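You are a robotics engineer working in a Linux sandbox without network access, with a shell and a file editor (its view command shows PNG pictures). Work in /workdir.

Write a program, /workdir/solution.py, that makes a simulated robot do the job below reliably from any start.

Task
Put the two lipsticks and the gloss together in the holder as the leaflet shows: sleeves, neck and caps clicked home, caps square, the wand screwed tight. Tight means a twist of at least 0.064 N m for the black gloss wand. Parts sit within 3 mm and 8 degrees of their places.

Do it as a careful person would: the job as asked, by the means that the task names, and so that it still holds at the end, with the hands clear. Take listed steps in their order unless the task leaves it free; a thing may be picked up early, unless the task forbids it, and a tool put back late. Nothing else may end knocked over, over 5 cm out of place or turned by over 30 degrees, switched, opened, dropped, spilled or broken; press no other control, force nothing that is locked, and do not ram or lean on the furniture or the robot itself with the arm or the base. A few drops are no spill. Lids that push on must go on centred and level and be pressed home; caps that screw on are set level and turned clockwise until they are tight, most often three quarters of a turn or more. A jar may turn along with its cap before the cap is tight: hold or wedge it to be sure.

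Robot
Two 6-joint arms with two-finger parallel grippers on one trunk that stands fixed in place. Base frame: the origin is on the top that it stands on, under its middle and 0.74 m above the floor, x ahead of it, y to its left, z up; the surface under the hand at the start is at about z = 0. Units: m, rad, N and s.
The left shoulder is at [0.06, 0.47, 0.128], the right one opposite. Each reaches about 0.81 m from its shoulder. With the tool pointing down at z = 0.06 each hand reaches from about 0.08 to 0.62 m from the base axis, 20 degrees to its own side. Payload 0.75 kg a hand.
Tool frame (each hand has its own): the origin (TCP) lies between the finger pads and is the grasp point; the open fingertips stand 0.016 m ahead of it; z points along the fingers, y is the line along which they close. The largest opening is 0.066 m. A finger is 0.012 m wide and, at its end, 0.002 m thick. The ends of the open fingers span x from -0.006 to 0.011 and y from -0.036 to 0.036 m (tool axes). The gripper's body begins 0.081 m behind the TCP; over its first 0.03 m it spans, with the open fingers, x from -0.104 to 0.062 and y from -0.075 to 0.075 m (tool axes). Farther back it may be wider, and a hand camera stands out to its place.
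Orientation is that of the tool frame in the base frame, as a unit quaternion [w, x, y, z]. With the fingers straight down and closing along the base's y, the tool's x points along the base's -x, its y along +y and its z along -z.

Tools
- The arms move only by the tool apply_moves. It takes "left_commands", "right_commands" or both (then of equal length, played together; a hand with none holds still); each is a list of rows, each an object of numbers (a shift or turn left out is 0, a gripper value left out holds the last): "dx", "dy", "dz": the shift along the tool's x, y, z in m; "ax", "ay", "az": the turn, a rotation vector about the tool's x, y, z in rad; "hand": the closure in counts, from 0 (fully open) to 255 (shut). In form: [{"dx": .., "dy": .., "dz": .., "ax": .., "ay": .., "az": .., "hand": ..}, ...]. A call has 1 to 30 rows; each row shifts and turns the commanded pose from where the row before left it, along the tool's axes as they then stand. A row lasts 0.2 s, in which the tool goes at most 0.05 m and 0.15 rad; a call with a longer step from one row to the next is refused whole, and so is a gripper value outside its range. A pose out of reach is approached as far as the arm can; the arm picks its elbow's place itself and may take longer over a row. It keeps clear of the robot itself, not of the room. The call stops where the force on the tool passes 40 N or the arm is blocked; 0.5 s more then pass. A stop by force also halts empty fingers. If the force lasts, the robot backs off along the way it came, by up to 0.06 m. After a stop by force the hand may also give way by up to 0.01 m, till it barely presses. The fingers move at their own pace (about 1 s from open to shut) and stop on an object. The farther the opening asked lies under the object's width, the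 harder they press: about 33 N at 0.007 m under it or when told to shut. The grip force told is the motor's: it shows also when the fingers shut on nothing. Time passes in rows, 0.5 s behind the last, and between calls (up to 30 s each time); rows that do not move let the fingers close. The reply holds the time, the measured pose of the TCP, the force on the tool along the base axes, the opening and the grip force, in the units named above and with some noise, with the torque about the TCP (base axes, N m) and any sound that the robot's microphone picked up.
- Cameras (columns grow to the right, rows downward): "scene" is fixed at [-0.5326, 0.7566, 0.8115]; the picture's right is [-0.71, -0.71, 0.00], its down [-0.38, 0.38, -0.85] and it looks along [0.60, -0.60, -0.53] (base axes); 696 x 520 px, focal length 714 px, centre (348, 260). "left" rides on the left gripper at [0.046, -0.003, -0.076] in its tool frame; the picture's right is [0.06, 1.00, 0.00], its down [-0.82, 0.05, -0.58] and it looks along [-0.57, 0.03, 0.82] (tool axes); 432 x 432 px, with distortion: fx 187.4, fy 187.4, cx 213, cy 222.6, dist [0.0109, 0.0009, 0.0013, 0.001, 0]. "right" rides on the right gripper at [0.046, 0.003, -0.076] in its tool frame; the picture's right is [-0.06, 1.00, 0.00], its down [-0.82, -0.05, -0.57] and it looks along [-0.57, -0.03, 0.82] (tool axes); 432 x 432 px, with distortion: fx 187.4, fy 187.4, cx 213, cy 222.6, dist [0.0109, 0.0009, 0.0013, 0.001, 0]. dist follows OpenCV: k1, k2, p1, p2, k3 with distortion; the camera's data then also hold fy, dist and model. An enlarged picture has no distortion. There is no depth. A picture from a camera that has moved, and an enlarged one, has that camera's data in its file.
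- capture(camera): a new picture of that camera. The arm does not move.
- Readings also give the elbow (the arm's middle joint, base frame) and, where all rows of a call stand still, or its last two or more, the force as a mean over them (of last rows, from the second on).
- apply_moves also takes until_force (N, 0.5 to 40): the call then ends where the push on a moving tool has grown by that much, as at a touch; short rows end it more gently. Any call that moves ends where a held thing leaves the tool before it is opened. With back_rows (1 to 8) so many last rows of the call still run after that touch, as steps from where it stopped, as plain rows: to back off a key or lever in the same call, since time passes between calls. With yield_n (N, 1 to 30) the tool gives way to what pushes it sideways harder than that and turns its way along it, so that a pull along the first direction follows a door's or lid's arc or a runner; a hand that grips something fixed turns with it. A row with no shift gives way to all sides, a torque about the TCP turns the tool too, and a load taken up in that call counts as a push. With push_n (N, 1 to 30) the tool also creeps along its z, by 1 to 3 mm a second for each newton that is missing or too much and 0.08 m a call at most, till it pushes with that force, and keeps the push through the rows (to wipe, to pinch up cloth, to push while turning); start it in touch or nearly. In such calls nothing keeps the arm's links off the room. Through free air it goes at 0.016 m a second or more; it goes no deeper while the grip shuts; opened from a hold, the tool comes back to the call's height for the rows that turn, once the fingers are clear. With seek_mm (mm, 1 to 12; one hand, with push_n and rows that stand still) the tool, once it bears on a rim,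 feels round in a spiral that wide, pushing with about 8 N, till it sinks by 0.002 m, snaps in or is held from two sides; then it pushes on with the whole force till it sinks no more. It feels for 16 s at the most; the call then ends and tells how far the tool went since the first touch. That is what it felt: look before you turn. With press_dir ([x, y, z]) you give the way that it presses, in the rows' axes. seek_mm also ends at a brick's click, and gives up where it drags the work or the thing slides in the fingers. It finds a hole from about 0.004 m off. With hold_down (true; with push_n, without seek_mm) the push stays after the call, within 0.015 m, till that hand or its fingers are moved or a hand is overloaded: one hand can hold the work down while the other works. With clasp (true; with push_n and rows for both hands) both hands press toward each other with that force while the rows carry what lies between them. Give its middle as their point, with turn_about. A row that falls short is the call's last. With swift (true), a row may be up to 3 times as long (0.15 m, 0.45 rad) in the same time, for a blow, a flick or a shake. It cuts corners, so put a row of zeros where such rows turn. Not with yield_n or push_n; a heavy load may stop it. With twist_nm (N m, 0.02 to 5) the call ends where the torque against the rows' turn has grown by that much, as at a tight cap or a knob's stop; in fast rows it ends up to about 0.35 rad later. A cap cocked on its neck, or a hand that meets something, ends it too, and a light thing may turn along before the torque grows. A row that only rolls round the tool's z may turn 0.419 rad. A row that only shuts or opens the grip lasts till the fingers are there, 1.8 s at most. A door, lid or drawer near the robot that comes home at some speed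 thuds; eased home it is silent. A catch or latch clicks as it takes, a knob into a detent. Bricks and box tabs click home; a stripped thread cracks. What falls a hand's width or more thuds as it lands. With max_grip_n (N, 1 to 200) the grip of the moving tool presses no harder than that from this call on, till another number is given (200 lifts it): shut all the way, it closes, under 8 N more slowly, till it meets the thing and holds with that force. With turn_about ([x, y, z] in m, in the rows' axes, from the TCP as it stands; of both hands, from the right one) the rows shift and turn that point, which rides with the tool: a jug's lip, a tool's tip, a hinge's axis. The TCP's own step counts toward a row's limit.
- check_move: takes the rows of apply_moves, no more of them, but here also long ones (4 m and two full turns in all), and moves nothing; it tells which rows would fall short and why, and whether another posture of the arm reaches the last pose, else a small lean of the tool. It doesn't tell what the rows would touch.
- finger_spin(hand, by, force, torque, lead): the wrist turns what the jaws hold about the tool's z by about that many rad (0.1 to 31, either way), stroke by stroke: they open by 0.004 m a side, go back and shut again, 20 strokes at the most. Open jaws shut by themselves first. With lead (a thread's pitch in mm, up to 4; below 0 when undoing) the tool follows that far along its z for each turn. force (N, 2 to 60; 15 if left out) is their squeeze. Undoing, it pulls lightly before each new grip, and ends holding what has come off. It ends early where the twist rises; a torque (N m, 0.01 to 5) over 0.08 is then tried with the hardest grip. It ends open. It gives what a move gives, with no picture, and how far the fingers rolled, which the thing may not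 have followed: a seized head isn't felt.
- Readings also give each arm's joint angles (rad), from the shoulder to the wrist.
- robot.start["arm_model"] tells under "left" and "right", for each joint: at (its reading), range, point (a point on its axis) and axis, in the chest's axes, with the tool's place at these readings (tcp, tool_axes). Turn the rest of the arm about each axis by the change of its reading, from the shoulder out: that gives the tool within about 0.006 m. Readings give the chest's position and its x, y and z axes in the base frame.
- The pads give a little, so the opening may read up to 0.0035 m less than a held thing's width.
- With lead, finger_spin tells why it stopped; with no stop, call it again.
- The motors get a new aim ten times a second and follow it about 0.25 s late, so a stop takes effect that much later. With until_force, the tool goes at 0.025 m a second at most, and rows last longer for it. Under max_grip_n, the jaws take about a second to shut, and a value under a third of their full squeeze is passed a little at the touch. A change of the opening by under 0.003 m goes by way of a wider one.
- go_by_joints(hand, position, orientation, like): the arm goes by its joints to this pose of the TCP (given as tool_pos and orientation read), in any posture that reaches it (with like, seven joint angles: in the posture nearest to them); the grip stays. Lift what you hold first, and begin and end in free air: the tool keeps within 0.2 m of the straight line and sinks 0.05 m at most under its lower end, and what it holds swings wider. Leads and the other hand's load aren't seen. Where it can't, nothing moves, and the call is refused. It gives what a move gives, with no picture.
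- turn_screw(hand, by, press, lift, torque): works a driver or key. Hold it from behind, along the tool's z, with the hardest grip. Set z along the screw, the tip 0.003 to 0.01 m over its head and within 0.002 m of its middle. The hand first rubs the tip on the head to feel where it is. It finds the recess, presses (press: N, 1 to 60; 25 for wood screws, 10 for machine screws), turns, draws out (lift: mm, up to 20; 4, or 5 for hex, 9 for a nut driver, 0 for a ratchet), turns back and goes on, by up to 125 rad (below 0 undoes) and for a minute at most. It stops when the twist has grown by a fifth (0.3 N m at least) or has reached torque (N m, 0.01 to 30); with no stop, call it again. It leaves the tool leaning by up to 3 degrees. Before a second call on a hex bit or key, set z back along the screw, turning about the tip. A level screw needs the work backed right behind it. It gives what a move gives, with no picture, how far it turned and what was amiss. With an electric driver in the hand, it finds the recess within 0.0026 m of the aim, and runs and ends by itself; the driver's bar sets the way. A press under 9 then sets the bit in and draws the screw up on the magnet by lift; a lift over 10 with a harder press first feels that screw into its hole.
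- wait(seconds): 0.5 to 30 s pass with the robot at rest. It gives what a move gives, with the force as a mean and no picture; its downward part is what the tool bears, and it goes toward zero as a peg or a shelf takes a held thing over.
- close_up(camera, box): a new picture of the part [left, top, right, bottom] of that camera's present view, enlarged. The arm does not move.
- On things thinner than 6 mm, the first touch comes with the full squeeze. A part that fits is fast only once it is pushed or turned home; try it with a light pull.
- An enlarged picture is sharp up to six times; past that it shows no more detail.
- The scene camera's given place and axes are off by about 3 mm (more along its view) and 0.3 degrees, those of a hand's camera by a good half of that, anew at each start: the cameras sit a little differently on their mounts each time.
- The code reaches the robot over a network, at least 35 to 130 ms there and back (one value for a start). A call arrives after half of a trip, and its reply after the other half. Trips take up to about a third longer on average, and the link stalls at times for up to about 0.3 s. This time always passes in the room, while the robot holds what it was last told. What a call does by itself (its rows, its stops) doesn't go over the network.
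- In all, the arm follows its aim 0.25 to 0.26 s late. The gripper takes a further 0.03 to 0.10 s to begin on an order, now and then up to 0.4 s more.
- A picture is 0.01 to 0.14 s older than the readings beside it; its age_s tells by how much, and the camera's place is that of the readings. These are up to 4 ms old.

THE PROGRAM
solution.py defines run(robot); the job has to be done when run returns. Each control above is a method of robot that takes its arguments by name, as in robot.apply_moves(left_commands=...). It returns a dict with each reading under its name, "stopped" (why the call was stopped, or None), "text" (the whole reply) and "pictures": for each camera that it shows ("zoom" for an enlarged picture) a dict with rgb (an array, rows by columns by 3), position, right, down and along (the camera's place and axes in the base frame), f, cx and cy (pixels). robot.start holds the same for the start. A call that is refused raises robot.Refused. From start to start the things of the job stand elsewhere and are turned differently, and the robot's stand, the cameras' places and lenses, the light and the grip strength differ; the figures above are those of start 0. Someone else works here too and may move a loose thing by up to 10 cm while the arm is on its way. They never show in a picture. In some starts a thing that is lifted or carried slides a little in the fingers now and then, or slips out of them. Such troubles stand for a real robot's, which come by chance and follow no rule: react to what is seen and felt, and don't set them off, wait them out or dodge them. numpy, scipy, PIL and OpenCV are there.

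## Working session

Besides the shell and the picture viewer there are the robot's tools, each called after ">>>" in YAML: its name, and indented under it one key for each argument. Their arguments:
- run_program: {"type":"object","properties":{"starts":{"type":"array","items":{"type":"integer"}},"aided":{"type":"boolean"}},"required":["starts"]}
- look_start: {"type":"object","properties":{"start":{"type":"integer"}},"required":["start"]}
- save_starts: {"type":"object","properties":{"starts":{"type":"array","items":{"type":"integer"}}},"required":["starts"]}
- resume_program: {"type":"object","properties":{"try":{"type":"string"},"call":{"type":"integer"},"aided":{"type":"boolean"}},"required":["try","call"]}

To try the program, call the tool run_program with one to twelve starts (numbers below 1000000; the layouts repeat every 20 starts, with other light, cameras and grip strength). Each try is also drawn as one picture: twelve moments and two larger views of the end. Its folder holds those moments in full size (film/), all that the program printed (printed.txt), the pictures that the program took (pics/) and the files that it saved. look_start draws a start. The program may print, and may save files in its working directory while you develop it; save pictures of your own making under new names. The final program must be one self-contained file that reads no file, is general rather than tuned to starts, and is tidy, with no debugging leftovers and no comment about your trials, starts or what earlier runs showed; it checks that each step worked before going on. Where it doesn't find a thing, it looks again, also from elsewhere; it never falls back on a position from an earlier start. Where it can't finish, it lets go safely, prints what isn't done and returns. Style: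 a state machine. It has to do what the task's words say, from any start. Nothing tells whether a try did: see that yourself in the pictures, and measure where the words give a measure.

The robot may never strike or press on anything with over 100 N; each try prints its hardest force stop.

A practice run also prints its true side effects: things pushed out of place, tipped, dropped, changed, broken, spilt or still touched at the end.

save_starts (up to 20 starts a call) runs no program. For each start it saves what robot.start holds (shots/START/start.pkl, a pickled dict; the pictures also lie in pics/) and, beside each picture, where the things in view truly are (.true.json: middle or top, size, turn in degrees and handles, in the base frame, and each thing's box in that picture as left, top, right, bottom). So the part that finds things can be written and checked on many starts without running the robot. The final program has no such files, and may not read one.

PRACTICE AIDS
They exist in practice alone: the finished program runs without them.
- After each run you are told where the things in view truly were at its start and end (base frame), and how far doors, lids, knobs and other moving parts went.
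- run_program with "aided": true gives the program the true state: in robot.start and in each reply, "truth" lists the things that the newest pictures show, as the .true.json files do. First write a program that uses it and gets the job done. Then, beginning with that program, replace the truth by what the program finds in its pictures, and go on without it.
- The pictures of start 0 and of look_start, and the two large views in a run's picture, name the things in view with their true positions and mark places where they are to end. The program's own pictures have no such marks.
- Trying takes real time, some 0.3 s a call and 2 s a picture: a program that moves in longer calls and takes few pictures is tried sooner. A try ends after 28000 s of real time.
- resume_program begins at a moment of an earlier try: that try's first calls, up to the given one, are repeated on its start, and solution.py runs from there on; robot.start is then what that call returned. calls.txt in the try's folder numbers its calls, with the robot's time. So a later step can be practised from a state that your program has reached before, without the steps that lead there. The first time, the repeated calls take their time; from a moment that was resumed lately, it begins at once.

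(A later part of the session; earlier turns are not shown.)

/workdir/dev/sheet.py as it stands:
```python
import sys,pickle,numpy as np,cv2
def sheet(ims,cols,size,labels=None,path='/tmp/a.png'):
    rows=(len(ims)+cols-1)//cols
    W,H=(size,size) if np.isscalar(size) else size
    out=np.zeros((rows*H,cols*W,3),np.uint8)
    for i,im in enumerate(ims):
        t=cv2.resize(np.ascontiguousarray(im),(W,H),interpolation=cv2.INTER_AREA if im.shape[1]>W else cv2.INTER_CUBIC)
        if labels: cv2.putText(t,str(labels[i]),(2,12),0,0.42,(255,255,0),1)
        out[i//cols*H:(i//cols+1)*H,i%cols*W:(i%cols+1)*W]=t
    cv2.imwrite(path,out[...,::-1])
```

```bash
cd /workdir && cat src/f_scene.py src/g_finding.py
```

```text
# ---------------------------------------------------------------------------- the scene

CELL = 3 * MM
POSTS = [(0, 0, 0.052, 0.11), (0, 0, 0.025, 0.6),  # the robot's trunk and shoulders: x, y, radius and height
         *((0.06, y, radius, height) for y in (0.47, -0.47) for radius, height in ((0.105, 0.01), (0.072, 0.2)))]
CLUTTER_HEIGHT = 35 * MM
COLOURLESS = ("plain", "black")


@dataclass(eq=False)
class Part:
    name: str
    solid: Solid
    colour: str
    pocket: int  # counted from the holder's middle toward its left
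    seat: float  # the height of its foot when it is home
    mouth: float  # the height of the top of what it goes into or over
    snaps: bool = False
    pose: np.ndarray = None  # of its foot, None while it is held or lost
    views: list = field(default_factory=list)  # those that show it at this pose
    rival: np.ndarray = None  # a pose with the ends changed over that the views allow as well

    @property
    def middle(self):
        return carry(self.pose, self.solid.middle)

    def lose(self):
        self.pose, self.views, self.rival = None, [], None


def box_clearance(box, points):
    T, half = box
    gap = np.abs(carry(inverse(T), points)) - half
    return np.linalg.norm(np.maximum(gap, 0), axis=-1) + np.minimum(gap.max(-1), 0)


def post_clearance(points):
    return np.min([np.maximum(np.hypot(points[..., 0] - x, points[..., 1] - y) - radius, points[..., 2] - height)
                   for x, y, radius, height in POSTS], 0)


class Scene:
    """The fixed things on the table and the parts' last known places."""

    def __init__(self, calibration, parts):
        self.calibration, self.parts = calibration, parts
        self.leaflet = self.clutter = None

    @property
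    def blocks(self):
        board, holder = self.calibration.board, self.calibration.holder
        return [(board @ T, half) for T, half in [BOARD_SLAB, *BOARD_BLOCKS]] + [(holder @ HOLDER_BLOCK[0], HOLDER_BLOCK[1])]

    def floor(self, points):
        """The height of the table, the board or a block under points."""
        level = np.zeros(points.shape[:-1])
        for T, half in self.blocks:
            over = (np.abs(carry(inverse(T), points)[..., :2]) < half[:2]).all(-1)
            level[over] = 2 * half[2]
        return level

    def leaflet_clearance(self, points):
        x, y, z = np.moveaxis(carry(inverse(self.leaflet), points), -1, 0)
        before = (LEAFLET_LEAN * z - x) / np.hypot(1, LEAFLET_LEAN)
        return np.maximum(np.maximum(before, np.abs(y) - LEAFLET_WIDTH / 2), z - LEAFLET_HEIGHT)

    def clutter_gap(self, points):
        """How far points lie, seen from above, from the large things beside the board."""
        corner, gaps = self.clutter
        return sample(gaps, (points[..., 1::-1] - corner[::-1]) / CELL)

    def others(self, part=None):
        return [other for other in self.parts if other is not part and other.pose is not None]

    def clearance(self, points, skip=None, floor=True):
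        """How far points lie from all things but the skipped part; the clutter is soft and never quite in the way."""
        gaps = [self.leaflet_clearance(points), post_clearance(points)]
        gaps += [box_clearance(box, points) for box in self.blocks[not floor:]] + [points[..., 2]] * floor
        gaps += [part.solid.clearance(carry(inverse(part.pose), points)) for part in self.others(skip)]
        gaps += [np.maximum(self.clutter_gap(points), points[..., 2] - CLUTTER_HEIGHT).clip(2 * MM)]
        return np.min(gaps, 0)

    def seat(self, part):
        return self.calibration.holder @ pose((0, part.pocket * POCKET_PITCH * MM, part.seat))

    def vacant(self, part, T):
        """Whether the part can have that pose without lying in another thing."""
        core = carry(T, part.solid.core)
        return min(self.leaflet_clearance(core).min(), post_clearance(core * (1, 1, 0)).min()) > 0 and all(
            other.solid.clearance(carry(inverse(other.pose), core)).min() > 0
            and part.solid.clearance(carry(inverse(T) @ other.pose, other.solid.core)).min() > 0
            for other in self.others(part))

    def lookalikes(self, view, colour):
        """The pixels of fixed things that share a part's colour."""
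        mask = np.zeros(view.hidden.shape, np.uint8)
        view.cover(mask, carry(self.leaflet, [z * LEAFLET_SLOPE + (0, y, 0) for z in np.linspace(0, LEAFLET_HEIGHT, 6)
                                              for y in np.linspace(-0.5, 0.5, 9) * LEAFLET_WIDTH]))
        for x, y, radius, height in POSTS if colour in COLOURLESS else []:
            view.cover(mask, np.vstack([radius * compass(12) + (x, y, z) for z in (0, min(height, 0.12))]))
        labels = self.calibration.holder @ HOLDER_LABELS[0], HOLDER_LABELS[1]
        for T, half in self.blocks[1:] if colour == "plain" else [labels]:
            view.cover(mask, carry(T, BOX_CORNERS * half))
        return cv2.dilate(mask, np.ones((5, 5), np.uint8))

    def rested(self, solid, poses):
        """The poses moved up or down till the solid lies on what is under it."""
        points = carry_each(poses, solid.hull)
        poses = poses.copy()
        poses[:, 2, 3] += (self.floor(points) - points[..., 2]).max(1)
        return poses

    def find_leaflet(self, views):
        """Places the leaflet by the border between its paper and the table."""
        board = self.calibration.board
        border = LEAFLET.rows[:, :3]
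        inward = 3 * MM * np.where(LEAFLET.rows[:, 3:4] == 0, LEAFLET_SLOPE, -np.sign(border) * (0, 1, 0))

        def contrast(place):
            T = board @ flat_pose(*place)
            total = 0
            for view in views:
                inside, outside = view.project(carry(T, [border + inward, border - inward]))
                paper = sample(view.colours["plain"], inside) * sample(view.colours["ground"], outside)
                total += (paper * view.shows(inside)).sum()
            return total

        place = (0.15, 0, 0)
        for xs, ys, yaws in ((np.arange(-0.03, 0.12, 0.003), [0], np.arange(-6, 7, 1.5) * DEG),
                             ([0], np.arange(-0.2, 0.2, 0.004), [0])):
            along = about_z(place[2])[:2, :2]
            place = max((place + np.r_[along @ (x, y), yaw] for x in xs for y in ys for yaw in yaws), key=contrast)
        start = board @ flat_pose(*place)
        x, _, _ = adjust(lambda poses, reach: [Match(v, LEAFLET, T, reach) for v, T in zip(views, poses)],
                         lambda x: [inverse(v.pose) @ start @ flat_pose(*x) for v in views],
                         np.zeros(3), about_zero(5 * MM, 5 * MM, 2 * DEG), (6, 4, 3))
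        self.leaflet = start @ flat_pose(*x)


# ---------------------------------------------------------------------------- finding parts

LEVELS = np.arange(5, 75, 6) * MM
LEAST_LIKENESS = {"plain": 0.1, "black": 0.2, "gold": 0.2, "petal": 0.25, "garnet": 0.25, "coral": 0.25}
SURE_MARGIN = 12


def likeness(solid, colour, poses, views):
    """How well each pose explains the views' edges and colours, in mm of edge, and the length of edge seen."""
    total, length = np.zeros(len(poses)), np.zeros(len(poses))
    for view in views:
        seen = inverse(view.pose) @ poses
        points, tangents, weights, outer = solid.outline(-np.einsum("nij,ni->nj", seen[:, :3, :3], seen[:, :3, 3]))
        points, tangents = carry_each(seen, points), tangents @ seen[:, :3, :3].transpose(0, 2, 1)
        pixels, core = view.pixels(points), view.pixels(carry_each(seen, solid.core))
        x, y = np.moveaxis(unit(tangents[..., :2] - points[..., :2] / points[..., 2:] * tangents[..., 2:]), 2, 0)
        grain = sample(view.grain, pixels)
        edge = grain[..., 0] * (y * y - x * x) - 2 * grain[..., 1] * x * y
        across = np.stack([-y, x], 2)
        across *= np.sign((across * (pixels - core.mean(1, keepdims=True))).sum(2, keepdims=True))
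        across *= 1.5 + 0.8 * MM * view.focal / np.maximum(points[..., 2:], 0.03)
        tint = view.colours[colour]
        border = sample(tint, pixels - across) - sample(tint, pixels + across)
        filling = sample(tint, core).mean(1, keepdims=True)
        weights = weights * view.shows(pixels) / MM
        total += (weights * (edge - 0.3 + outer * (0.4 * border + 0.5 * filling - 0.15))).sum(1)
        length += weights.sum(1)
    return total, length


def moved(solid, poses, steps):
    """The poses shifted, and turned about the solid's middle, along the base axes."""
    turns = Rotation.from_rotvec(steps[:, 3:]).as_matrix() @ poses[:, :3, :3]
    return pose(carry_each(poses, solid.middle[None])[:, 0] + steps[:, :3] - turns @ solid.middle, turns)


def climb(solid, colour, poses, views, spread, settle=None):
    """A random search for the likeliest pose near some poses: its likeness per mm of edge, and the pose."""
    random = np.random.default_rng(0)
    for scale in (1, 1, 0.7, 0.5, 0.3, 0.2):
        best = poses[np.argsort(-likeness(solid, colour, poses, views)[0])[:8]]
        steps = random.normal(size=(120, 6)) * scale * spread
        steps[:len(best)] = 0
        poses = moved(solid, np.resize(best, (120, 4, 4)), steps)
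        poses = settle(solid, poses) if settle else poses
    total, length = likeness(solid, colour, poses, views)
    k = total.argmax()
    return total[k] / (length[k] + 60), poses[k]


def fit(solid, T, views, doubts, start=None):
    """The pose near T whose edges lie on those in the views; the fit begins at start."""
    start = T if start is None else start
    step = np.r_[carry(start, solid.middle) - carry(T, solid.middle), turn_vector(start[:3, :3] @ T[:3, :3].T)]

    def place(x):
        return moved(solid, T[None], x[None])[0]

    step, _, _ = adjust(lambda poses, reach: [Match(view, solid, P, reach) for view, P in zip(views, poses)],
                        lambda x: [inverse(view.pose) @ place(x) for view in views],
                        step, about_zero(*doubts), (5, 4, 3), noise=1.5)
    return place(step)


def facing(views, point, count=8):
    """The views that show a point largest."""
    showing = [view for view in views if view.shows(view.project(point), -20)]
    return sorted(showing, key=lambda view: np.linalg.norm(view.pose[:3, 3] - point) / view.focal)[:count]


def at_rest(solid, T):
    """The pose turned onto the nearest way of resting on a level face, and the angle that this takes."""
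    up = T[2, :3]
    tilt = solid.rests[np.abs(solid.rests - np.arccos(np.clip(up[2], -1, 1))).argmin()]
    side = np.arctan2(up[1], up[0])
    side -= wrapped(side, np.pi / 2) * solid.square
    level = T[:3, :3] @ about_z(side) @ about_y(tilt) @ UP
    angle = angle_between(level, UP)
    return moved(solid, T[None], np.r_[0, 0, 0, angle * unit(np.cross(level, UP))][None])[0], angle


def reversals(solid, T):
    """The pose, and the others in which the solid fills about the same space."""
    turns = [np.eye(3), about_y(np.pi)]
    if solid.square and solid.length < 1.2 * solid.width:
        turns += [about_z(k * np.pi / 2) @ about_y(np.pi / 2) for k in range(4)]
    if solid.slant:
        turns = [R @ about_z(k * np.pi / 4) for R in turns for k in range(8)]
    return np.array([T @ pose(solid.middle - R @ solid.middle, R) for R in turns])


def place_part(scene, part, T, views):
    """Sets a loose part's pose from a rough one and the views of it, telling its ends apart where they allow."""
    solid = part.solid
    level, angle = at_rest(solid, T)
    if angle < 8 * DEG:
        T, doubts = scene.rested(solid, level[None])[0], np.r_[2 * MM, 2 * MM, 0.3 * MM, 0.5 * DEG, 0.5 * DEG, 6 * DEG]
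    else:
        doubts = np.r_[[2 * MM] * 3, [4 * DEG] * 3]
    options = reversals(solid, T)
    scores = np.where(options[:, 2, 2] < -0.9, -SURE_MARGIN, 0.0)
    for k, option in enumerate(scene.rested(solid, options)):
        options[k] = fit(solid, option, views, doubts)
        for view in views:
            own = fit(solid, options[k], [view], np.r_[[0.7 * MM] * 3, [DEG] * 3])
            scores[k] += likeness(solid, part.colour, own[None], [view])[0][0]
    best = scores.argmax()
    scores[options[:, :3, 2] @ options[best, :3, 2] > 0.7] -= 1e3
    part.pose, part.views = options[best], views
    part.margin = scores[best] + 1e3 - scores.max()
    part.rival = options[scores.argmax()] if part.margin < SURE_MARGIN else None


def peaks(values, places, spacing, least, count):
    """The places of the highest local maxima."""
    top = (values == ndimage.maximum_filter(values, spacing)) & (values > least)
    return places[top][np.argsort(-values[top])[:count]]


class Search:
    """Looks for lost parts in a set of views, within a box on the table."""

    SPREAD = np.r_[[1.5 * MM] * 3, 3 * DEG, 3 * DEG, 6 * DEG]

    def __init__(self, scene, views, low, high):
        self.scene, self.views = scene, views
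        self.grid = np.stack(np.meshgrid(np.arange(low[0], high[0], CELL), np.arange(low[1], high[1], CELL), LEVELS,
                                         indexing="ij"), -1)
        self.pixels = [view.project(self.grid).astype(np.float32) for view in views]
        self.shown = [view.shows(pixels) for view, pixels in zip(views, self.pixels)]
        self.free = (self.grid[..., 2] > scene.floor(self.grid) + 2 * MM) & (scene.leaflet_clearance(self.grid) > 0)
        for part in scene.others():
            self.free &= part.solid.clearance(carry(inverse(part.pose), self.grid)) > 3 * MM
        self.volumes = {}

    def volume(self, colour):
        """For each cell, the share of the views that show that colour there."""
        if colour not in self.volumes:
            votes, voters = 0, 0.5
            for view, pixels, shown in zip(self.views, self.pixels, self.shown):
                fixed = self.scene.lookalikes(view, colour)
                view.colours[colour][fixed > 0] = 0
                votes += shown * sample(view.colours[colour], pixels)
                voters += shown * (1 - 0.75 * sample(fixed, pixels))
            self.volumes[colour] = self.free * votes / voters
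        return self.volumes[colour]

    def colour_spots(self, colour):
        """The places where a colour gathers, the likeliest first."""
        columns = ndimage.gaussian_filter(self.volume(colour), (1, 1, 0.5)).max(2)
        return peaks(ndimage.white_tophat(columns, 13), self.grid[:, :, 0], 7, 0.12, 10)

    def ring_spots(self, solid):
        """The places where a ring shows at the height of a standing solid's top."""
        low, high = self.grid[0, 0, 0], self.grid[-1, -1, 0]
        tops = np.stack(np.meshgrid(np.arange(low[0], high[0], MM), np.arange(low[1], high[1], MM), [0.0]), -1)[:, :, 0]
        tops[..., 2] = np.minimum(self.scene.floor(tops), BOARD_TOP) + solid.length
        votes, voters = 0, 0.5
        for view in self.views:
            pixels = view.project(tops)
            shown = view.shows(pixels)[..., None]
            votes, voters = votes + shown * grain_of(sample(view.image, pixels), 0.7), voters + shown
        x, y = np.meshgrid(np.arange(-10, 11), np.arange(-10, 11))
        band = np.exp(-(np.hypot(x, y) - solid.sections[-1, 2] / 2 / MM + 0.5) ** 2)
        rings = sum(cv2.filter2D((votes / voters)[..., k], -1, wave(2 * np.arctan2(y, x)) * band / band.sum())
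                    for k, wave in enumerate((np.cos, np.sin)))
        return peaks(rings, tops, 15, 0.15, 5)

    def poses_over(self, part, spot):
        """Poses in which the part covers a spot and much of its colour, standing, leaning or lying."""
        solid, count = part.solid, 6000
        random = np.random.default_rng(0)
        tilts = random.choice([0, 0, 0, 28, 68, 90, 90, 90, 90, 110, 180], count) * DEG
        turns = about_z(random.uniform(0, 2 * np.pi, count)) @ about_y(tilts)
        pins = solid.core[random.integers(len(solid.core), size=count)]
        places = spot - (turns @ pins[..., None])[..., 0] + random.normal(size=(count, 3)) * 2 * MM
        poses = self.scene.rested(solid, pose(places, turns))
        cells = (carry_each(poses, solid.core) - self.grid[0, 0, 0]) / (CELL, CELL, LEVELS[1] - LEVELS[0])
        filling = ndimage.map_coordinates(self.volume(part.colour), np.moveaxis(cells, 2, 0), order=1).mean(1)
        return poses[np.argsort(-filling)[:400]]

    def candidates(self, part):
        """The poses that the part may have, each after its likeness."""
        starts = [self.poses_over(part, spot) for spot in self.colour_spots(part.colour)]
        if not part.solid.square:
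            starts += [pose(top - part.solid.length * UP)[None] for top in self.ring_spots(part.solid)]
        return [climb(part.solid, part.colour, poses, facing(self.views, carry(poses[0], part.solid.middle)),
                      self.SPREAD, self.scene.rested) for poses in starts]

    def oddness(self, part, T):
        """What to take off the likeness of a pose on a block or on clutter, which can mimic a part."""
        core = carry(T, part.solid.core)
        on_clutter = part.colour in COLOURLESS and self.scene.clutter_gap(core).mean() < 6 * MM
        return 0.2 * (self.scene.floor(core).mean() > 2 * BOARD_TOP) + 0.25 * on_clutter

    def map_clutter(self):
        """Notes the large things beside the board: the cloth and the robot's own feet."""
        large = ndimage.grey_opening(ndimage.median_filter(self.volume("plain")[:, :, 0], 3), 9) > 0.35
        large[0, 0] = True
        gaps = ndimage.distance_transform_edt(~large) - ndimage.distance_transform_edt(large)
        self.scene.clutter = self.grid[0, 0, 0, :2], gaps * CELL

    def locate(self, parts):
        """Gives each of the parts the likeliest pose that no other part takes up."""
        found = [(score - self.oddness(part, T), part, T) for part in parts for score, T in self.candidates(part)]
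        self.found = found
        for score, part, T in sorted(found, key=lambda candidate: -candidate[0]):
            if part.pose is None and score > LEAST_LIKENESS[part.colour] and self.scene.vacant(part, T):
                place_part(self.scene, part, T, facing(self.views, carry(T, part.solid.middle), 6))
                part.score = score
```

```bash
cd /workdir && cat src/h_planning.py dev/t11.py dev/t18.py dev/lib.py dev/data.py
```

```text
# ---------------------------------------------------------------------------- planning

PAD = np.array([3.6, 0, 13]) * MM
GRIP_HEIGHTS = {CASE: (18, 15, 12), TUBE: (55, 45, 33, 20), SLEEVE: (41, 34, 24, 14), BULLET: (25.5, 22, 16, 10),
                CAP: (40, 36, 25, 14), NECK: (18.5, 10), WAND: (73, 71)}  # mm: from the top end, then from the side
END_TILTS = np.arange(-30, 31, 10) * DEG
SIDE_TILTS = np.outer((1, -1), (35, 45, 55, 65, 75, 90, 105, 115, 125, 135, 145)).ravel() * DEG
HEADINGS = np.arange(0, 360, 15) * DEG
FINGER_GAPS = {6 * MM: 0, 3 * MM: 0.5}  # room beside a part, and what speaks against it
DETOUR = 4  # the cost of putting a part down on the way
HOVER = 18 * MM
TRAVEL_LEVEL = 90 * MM
BODY_SLABS = [  # two opposite corners of each, in mm
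    ((-30, -75, -68), (33, 75, -68)), ((-30, -75, -95), (33, 75, -95)), ((33, -22, -68), (62, 22, -84)),
    ((-45, -24, -100), (-103, 24, -93)), ((-112, -24, -110), (-95, 24, -150)), ((62, -22, -111), (30, 22, -140)),
    ((-32, -32, -170), (32, 32, -170)), ((-32, -32, -220), (32, 32, -220))]


def outline_points(corners, step):
    """Points along a closed polygon, at most that far apart."""
    return np.vstack([np.linspace(a, b, int(np.linalg.norm(b - a) / step) + 1, endpoint=False)
                      for a, b in zip(corners, np.roll(corners, 1, 0))])


def hand_points(opening, step=9 * MM):
    """Points all over the hand, in the tool frame."""
    finger = np.vstack([outline_points(finger_section(back, opening), step * (1 + back / 60))
                        for back in (0, 5, 11, 19, 29, 42, 58, 74)])
    body = [outline_points(np.array([a, (a[0], b[1], a[2]), b, (b[0], a[1], b[2])]) * MM, 2 * step) for a, b in BODY_SLABS]
    return np.vstack([finger, finger * (1, -1, 1), *body])


HAND_HULL = hand_points(20 * MM, step=1)


def hold_at(height, tilt, shift=0.0):
    """A part's pose in the tool frame when the pads have it at that height on its axis."""
    R = tool_axes(0, tilt)
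    return inverse(pose((shift, 0, height) - R @ PAD, R))


def holds(solid):
    """The ways to hold a solid, each after what speaks against it."""
    end, *sides = np.array(GRIP_HEIGHTS[solid]) * MM
    found = [(0.0, hold_at(end, tilt)) for tilt in END_TILTS]
    bites = {5 * MM: 0.2, (-2 if solid.square else 2.5) * MM: 1.0}
    for (k, height), tilt, bite in itertools.product(enumerate(sides), SIDE_TILTS, bites):
        centred = 3 * MM * abs(np.sin(tilt)) + 5 * MM * abs(np.cos(tilt))
        found.append((0.2 * k + bites[bite], hold_at(height, tilt, np.sign(tilt) * (bite - centred))))
    return found


def held_width(solid, hold):
    height = carry(inverse(hold), PAD)[2]
    bottoms, tops, widths = solid.sections.T
    return widths[(bottoms < height + 2.5 * MM) & (tops > height - 2.5 * MM)].max(initial=widths.min())


def unspun(hold):
    """The hold with the part turned about its axis till its y lies along the tool's."""
    return hold @ pose(R=about_z(np.arctan2(-hold[1, 0], hold[1, 1])))


def backed_off(tools, rise):
    """Poses that much higher, reached without moving along the line on which the fingers close."""
    way = UP - tools[..., 2:3, 1] * tools[..., :3, 1]
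    return pose(tools[..., :3, 3] + np.asarray(rise)[..., None] * way / np.maximum(way[..., 2:], 0.3), tools[..., :3, :3])


def strain(arm, tools):
    """What each pose asks of the arm; infinite beyond its joints' ranges and under the table."""
    q = arm.linkage.joints(tools)
    room = np.minimum(q - JOINT_LOW, JOINT_HIGH - q)
    cost = (np.clip(1 - room / 0.3, 0, None) ** 2).sum(1) + 0.4 * q[:, 3] ** 2 + 0.03 * q[:, 5] ** 2
    lowest = (tools[:, 2, :3] @ HAND_HULL.T).min(1) + tools[:, 2, 3]
    return np.where((room.min(1) > 0.08) & (lowest > 0), cost, np.inf)


@dataclass
class Move:
    """A pose at which a hand closes, opens or looks."""
    cost: float = np.inf
    arm: Arm = None
    tool: np.ndarray = None
    opening: float = FULL_OPENING
    rise: float = 0.0  # how far above it the hand arrives

    @property
    def hover(self):
        return backed_off(self.tool, self.rise)


class Choice:
    """Poses that would serve one purpose, with what they cost before the things around them are counted."""

    def __init__(self, arm, tools, costs, opening, rises=0.0):
        self.arm, self.tools, self.opening = arm, tools, opening
        self.rises = np.broadcast_to(rises, len(tools))
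        self.costs = costs + strain(arm, tools)
        usable = np.isfinite(self.costs)
        self.costs[usable] += 0.5 * strain(arm, backed_off(tools[usable], self.rises[usable]))
        self.least = self.costs.min()

    def best(self, scene, limit=np.inf, skip=None):
        points = hand_points(self.opening)
        wanted = np.clip(4.8 * MM - 0.11 * points[:, 2], 0, 12 * MM)
        order, move = np.argsort(self.costs), Move()
        for batch in np.array_split(order, len(order) // 24 + 1):
            batch = batch[self.costs[batch] < min(limit, move.cost)]
            if not len(batch):
                break
            room = np.min([scene.clearance(carry_each(backed_off(self.tools[batch], rise), points), skip) / wanted
                           for rise in (0, HOVER)], (0, 2))
            costs = np.where(room > 0.15, self.costs[batch] + 4 * np.clip(1 - room, 0, None) ** 2, np.inf)
            if costs.min() < move.cost:
                k = batch[costs.argmin()]
                move = Move(costs.min(), self.arm, self.tools[k], self.opening, self.rises[k])
        return move


def cheapest(moves):
    return min(moves, key=lambda move: move.cost, default=Move())


class Planner:
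    """Finds how one part gets nearer to its seat: straight in, or stood up or laid down on a free spot first."""

    def __init__(self, scene, arms, part):
        self.scene, self.arms, self.part = scene, arms, part
        self.yaws = np.arange(0, 360, 90 if part.solid.square else 10) * DEG
        self.seats = scene.seat(part) @ pose(R=about_z(self.yaws))
        self.stops, self.stop_costs = self.stopovers()

    def free_spots(self):
        """The roomiest level place in each patch of the work area, and its room."""
        x, y = np.meshgrid(np.arange(-20, 12) * 0.01, np.arange(-36, 36) * 0.01, indexing="ij")
        places = carry(self.scene.calibration.board, np.stack([x, y, 0 * x], -1))
        places = places.reshape(4, 8, 8, 9, 3).transpose(0, 2, 1, 3, 4).reshape(32, 72, 3)
        places[..., 2] = self.scene.floor(places)
        reach = self.part.solid.length / 2 + 8 * MM
        level = np.ptp(self.scene.floor(places[:, :, None] + reach * compass(8)), axis=2) < MM
        room = level * self.scene.clearance(places + 12 * MM * UP, self.part, floor=False)
        best = np.arange(32), room.argmax(1)
        roomy = room[best] > reach + 10 * MM
        return places[best][roomy], room[best][roomy]

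    def stopovers(self):
        """The poses in which the part can be left on the way, and what the rest of the way then costs."""
        solid = self.part.solid
        spots, room = self.free_spots()
        end = hold_at(GRIP_HEIGHTS[solid][0] * MM, 0)
        stops, costs = [], []
        for tilt in (0, 90 * DEG, -90 * DEG)[solid is WAND:]:
            turns = np.tile(about_z(HEADINGS) @ about_y(tilt), (len(spots), 1, 1))
            poses = self.scene.rested(solid, pose(np.repeat(spots, len(HEADINGS), 0) - turns @ solid.middle, turns))
            if tilt:
                grips = [pose(R=about_z(yaw)) @ inverse(hold_at(GRIP_HEIGHTS[solid][1] * MM, lean * DEG))
                         for yaw in (0, np.pi) for lean in (55, -35)]
                onward = DETOUR + np.min([strain(arm, poses @ grip) for arm in self.arms for grip in grips], 0).clip(0, DETOUR)
            else:
                onward = np.min([Choice(arm, self.seats @ inverse(end), 0, 0, self.seat_rise).least
                                 + strain(arm, backed_off(poses @ pose(R=about_z(yaw)) @ inverse(end), 2 * HOVER))
                                 for arm in self.arms for yaw in np.arange(4) * np.pi / 2], 0).clip(0, 1.5 * DETOUR)
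            stops.append(poses)
            costs.append(DETOUR + onward + np.repeat((25 * MM / room) ** 2 * 2, len(HEADINGS)))
        return np.vstack(stops), np.concatenate(costs)

    @property
    def seat_rise(self):
        return self.part.mouth - self.part.seat + HOVER * 2 / 3

    def placings(self, arm, hold):
        """The choice of seating a part that is held so, and that of putting it down."""
        opening = held_width(self.part.solid, hold) + 8 * MM
        grip = inverse(unspun(hold))
        lean = np.arccos(np.clip(-hold[2, 2], -1, 1))
        return (Choice(arm, self.seats @ grip, (lean / (20 * DEG)) ** 2, opening, self.seat_rise),
                Choice(arm, self.stops @ grip, self.stop_costs, opening, HOVER))

    def pickings(self, arm, hold, cost):
        """The choices of closing on the part where it lies so as to hold it so."""
        solid = self.part.solid
        top = carry(self.part.pose, solid.hull)[:, 2].max()
        for (gap, tightness), skew in itertools.product(FINGER_GAPS.items(), (0, 12, 24) if solid.square else (0,)):
            yaws = np.r_[self.yaws + skew * DEG, self.yaws - skew * DEG] if skew else self.yaws
            tools = self.part.pose @ pose(R=about_z(yaws)) @ inverse(hold)
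            opening = held_width(solid, hold) * (np.cos(skew * DEG) + np.sin(skew * DEG)) + 2 * gap
            tips = carry_each(tools, np.vstack([finger_section(0, opening) * (1, side, 1) for side in (1, -1)]))
            costs = cost + tightness + (skew / 12) ** 2 + 4 * tools[:, 2, 1] ** 2
            yield Choice(arm, tools, costs, opening, top + HOVER - tips[..., 2].min(1))

    def pick(self):
        """The grasp that begins the cheapest way on."""
        options = []
        for arm, (cost, hold) in itertools.product(self.arms, holds(self.part.solid)):
            pickings = [choice for choice in self.pickings(arm, hold, cost) if np.isfinite(choice.least)]
            if pickings:
                placings = self.placings(arm, hold)
                options.append((min(c.least for c in pickings), min(c.least for c in placings), pickings, placings))
        best, lowest = Move(), np.inf
        for pick_bound, place_bound, pickings, placings in sorted(options, key=lambda option: option[0] + option[1]):
            if pick_bound + place_bound >= lowest:
                break
            move = cheapest(choice.best(self.scene, lowest - place_bound) for choice in pickings)
            if move.cost + place_bound < lowest:
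                onward = cheapest(choice.best(self.scene, lowest - move.cost, self.part) for choice in placings)
                if move.cost + onward.cost < lowest:
                    best, lowest = move, move.cost + onward.cost
                    self.onward = onward
        return best

    def place(self, arm, hold):
        """Where to take a part that is held so, and whether that is its seat."""
        seating, stop = (choice.best(self.scene, skip=self.part) for choice in self.placings(arm, hold))
        return cheapest((seating, stop)), seating.cost < stop.cost


def viewpoint(scene, arms, part, side):
    """A pose from which a hand's camera sees a part from near and from about that side."""
    heading, tilt, reach = (a.ravel() for a in np.meshgrid(HEADINGS, np.arange(-40, 61, 10) * DEG, (0.12, 0.15, 0.19)))
    turns = tool_axes(heading, tilt)
    sight = -turns[:, :, 2]
    rays = part.middle + sight[:, None] * np.arange(0.015, 0.12, 0.005)[:, None]
    costs = (np.arccos(np.clip(sight @ side, -1, 1)) / (25 * DEG)) ** 2 + reach / 0.04
    costs += 4 * (scene.clearance(rays, part).min(1) < 3 * MM)
    return cheapest(Choice(arm, pose(part.middle + reach[:, None] * sight - turns @ arm.mount[:3, 3], turns),
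                           costs, arm.opening).best(scene) for arm in arms)


def stretch(scene, arm, start, end, points):
    """Joint readings from start to end, raised at the shoulder till the points pass clear; and the least room."""
    raising = np.array([0, -1.0, 0, 0, 0, 0])
    lifts = np.arange(0, 0.7, 0.035)
    straight = np.linspace(start, end, int(np.abs((end - start) * (3, 3, 2, 1, 1, 0.7)).max() / 0.15) + 2)
    tools = arm.linkage.tool(straight[:, None] + lifts[:, None] * raising + arm.offsets)
    swept = carry_each(tools.reshape(-1, 4, 4), points)
    room = np.minimum(scene.clearance(swept) - 15 * MM, swept[..., 2] - TRAVEL_LEVEL).min(1).reshape(len(straight), -1)
    needed = ndimage.maximum_filter1d(np.minimum(room, 0).argmax(1), 3)
    needed = np.minimum(np.maximum.accumulate(needed), np.maximum.accumulate(needed[::-1])[::-1])
    return straight + lifts[needed, None] * raising, room[np.arange(len(straight)), needed].min()


def route(scene, arm, goal, load=()):
    """Joint readings that take the hand and its load up, across and down to a pose."""
    points = np.vstack([hand_points(arm.opening, 30 * MM), np.reshape(load, (-1, 3))])
    end, ready = arm.joints(goal), arm.joints(pose((0.27, 0.4 * arm.linkage.shoulder[1], 0.16), tool_axes(0)))
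    across, room = stretch(scene, arm, arm.q, end, points)
    if room < -8 * MM:
        legs, rooms = zip(stretch(scene, arm, arm.q, ready, points), stretch(scene, arm, ready, end, points))
        across = np.vstack(legs) if min(rooms) > room else across
    return [*arm.eased([arm.q, across[0]]), *arm.eased(across), *arm.eased([across[-1], end])]
from data import *
PARTS=[('garnet lipstick case',CASE,'garnet',1,.018,.030),('petal lipstick case',CASE,'petal',0,.018,.030),('coral gloss tube',TUBE,'coral',-1,.018,.030),('gold twist sleeve',SLEEVE,'gold',1,.024,.042),('silver twist sleeve',SLEEVE,'plain',0,.024,.042),('garnet lipstick bullet',BULLET,'garnet',1,.052,.072),('petal lipstick bullet',BULLET,'petal',0,.052,.072),('garnet lipstick cap',CAP,'garnet',1,.042,.088),('petal lipstick cap',CAP,'petal',0,.042,.088),('white wiper neck',NECK,'plain',-1,.076,.084)]
WANDP=('black gloss wand',WAND,'black',-1,.038,.098)
def scene_of(s):
    cal,sv,cl,T=load(s); sc=Scene(cal,[Part(*p) for p in PARTS]); sc.find_leaflet([v for v in sv if 'full' in v.tag or 'survey 1' in v.tag])
    return sc,[v for v in sv if 'full' not in v.tag],cl,T,pickle.load(open(f'/workdir/data/ref{s}.pkl','rb'))
from t11 import *
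def world(s):
    D=pickle.load(open(f'/workdir/data/{s}.pkl','rb')); F=pickle.load(open(f'/workdir/data/found{s}.pkl','rb'))
    cal,_,_,T=load(s); ref=pickle.load(open(f'/workdir/data/ref{s}.pkl','rb'))
    sc=Scene(cal,[Part(*p) for p in PARTS+[WANDP]]); sc.leaflet=F['leaflet']; sc.clutter=F['clutter']
    for p in sc.parts:
        p.pose=F['poses'].get(p.name,F['poses'].get('wand'))
        if 'silver' in p.name: p.pose=ref[p.name]
        if p.pose[2,2]<-0.95: p.pose=reversals(p.solid,p.pose)[1]
    arms=[Arm(FakeRobot(D['start']),h,cal) for h in('left','right')]
    return sc,arms
def descr(m):
    R=m.tool[:3,:3]; hd=np.arctan2(-R[0,1],R[1,1]); tilt=np.arcsin(R[:,2]@about_z(hd)[:,0])
    return f"{m.arm.name[0]} c{m.cost:4.1f} at {carry(m.tool,PAD)*1000//1} hd {hd/DEG:4.0f} tilt {tilt/DEG:3.0f} roll {np.arcsin(R[2,1])/DEG:3.0f} op {m.opening/MM:.0f}"
if __name__=='__main__':
  flip='flip' in sys.argv
  for s in [int(a) for a in sys.argv[1:] if a.isdigit()]:
    sc,arms=world(s)
    for p in sc.parts:
        odd=p.pose[2,2]<0.98
        if flip and not odd: continue
        if flip: p.pose=sc.rested(p.solid,reversals(p.solid,p.pose)[[8 if p.solid.slant else 1]])[0]
        for leg in range(4):
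            t0=time.time(); pl=Planner(sc,arms,p); m=pl.pick(); t1=time.time()-t0
            if m.arm is None: print(s,p.name,'NO PLAN <<<',p.pose[:3,3],p.pose[:3,2]); break
            hold=inverse(m.tool)@p.pose
            if p.solid.square: hold=hold@pose(R=about_z(wrapped(np.arctan2(-hold[1,0],hold[1,1]),np.pi/2)))
            d,seated=pl.place(m.arm,hold)
            if odd or not seated or m.cost+d.cost>2.5 or 'all' in sys.argv: print(s,f'{p.name:23s}',descr(m),'->','SEAT' if seated else 'put ',descr(d),'up %.1f'%(d.tool@hold)[2,2],'%.1fs'%t1)
            p.pose=d.tool@hold
            if seated: break
import glob,pickle,sys,time
for f in sorted(glob.glob('/workdir/src/[a-y]_*.py')): exec(compile(open(f).read(),f,'exec'))
from sheet import sheet
np.set_printoptions(precision=3,suppress=True,linewidth=200)
class FakeRobot:
    def __init__(s,start): s.start=start
def dots(view,shape,T,im=None,col=(255,255,0),scale=2):
    if im is None: im=cv2.resize(view.rgb,None,fx=scale,fy=scale,interpolation=cv2.INTER_CUBIC)
    P=shape.edges(inverse(T)[:3,3],False)[0]; Q=carry(T,P)
    for u in view.pixels(Q[Q[:,2]>0.02]):
        if abs(u).max()<2000: cv2.circle(im,tuple(((u+.5)*scale-.5).round().astype(int)),1,col,-1)
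    return im
from lib import *
import os
def replay(path, verbose=False):
    """replays the calibration; returns cal, arms, survey views, close views, truth (calibrated frame)"""
    D=pickle.load(open(path,'rb')); st=D['start']
    cal=Calibration(); arms={h:Arm(FakeRobot(st),h,cal) for h in('left','right')}
    views=[View(st['pictures'][c]) for c in('left','right','scene')]
    for a,v in zip(arms.values(),views): v.hide_fingers(a.mount,a.opening,3*MM)
    cal.place_board(find_board(views))
    for a,v in zip(arms.values(),views): a.place_view(v)
    out=[]
    for l in D['log']:
        if l['tag']=='scene': continue
        v=View(dict(l['pic'],rgb=cv2.imdecode(l['pic']['rgb'],1))); v.tag=l['tag']; a=arms[l['arm']]; a.opening=l['opening']; v.arm=l['arm']
        a.place_view(v); v.board=cal.board; v.opening=a.opening; v.cam=a.camera_in_tool; out.append(v)
        if verbose: print(l['arm'],v.tag,np.array(v.agreement),cal.x[:3]*1000)
    for v in out: v.pose=cal.board@inverse(v.board)@v.pose
    T={k:dict(t) for k,t in D['truth'].items()}
    b=T['green work board']; M=cal.board@inverse(flat_pose(*b['centre'][:2],(b['yaw']+90)*DEG))
    for t in T.values(): t['centre']=carry(M,t['centre']); t['yaw']=None if t.get('yaw') is None else t['yaw']+np.arctan2(M[1,0],M[0,0])/DEG
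    return dict(x=cal.x,P=cal.covariance,truth=T,views=[dict(rgb=v.rgb,f=v.focal,c=v.centre,pose=v.pose,tag=v.tag,arm=v.arm,opening=v.opening,cam=v.cam,agreement=v.agreement) for v in out])
def load(s):
    c=f'/tmp/cache_{s}.pkl'
    if not os.path.exists(c): pickle.dump(replay(f'/workdir/data/{s}.pkl'),open(c,'wb'))
    D=pickle.load(open(c,'rb')); cal=Calibration(); cal.x=D['x']; cal.covariance=D['P']; survey,close=[],[]
    for d in D['views']:
        P=d['pose']; v=View(dict(rgb=d['rgb'],f=d['f'],cx=d['c'][0]+.5,cy=d['c'][1]+.5,position=P[:3,3],right=P[:3,0],down=P[:3,1],along=P[:3,2]))
        v.tag=d['tag']; v.arm=d['arm']; v.agreement=d['agreement']; v.hide_fingers(d['cam'],d['opening'],0.5*MM); v.tool=v.pose@inverse(d['cam']); v.cam=d['cam']; v.opening=d['opening']; cal.balance(v,cal.greens[v.arm])
        (survey if 'survey' in v.tag else close).append(v)
    return cal,survey,close,D['truth']
def crop(v,p,half,size=160,rgb=None):
    u=v.project(np.array(p)); r=half*v.focal/carry(inverse(v.pose),p)[2]
    A=np.array([[2*r/size,0,u[0]-r],[0,2*r/size,u[1]-r]])
    return cv2.warpAffine(v.rgb if rgb is None else rgb,A,(size,size),flags=cv2.INTER_CUBIC|cv2.WARP_INVERSE_MAP)
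STARTS=list(range(200,220))
```

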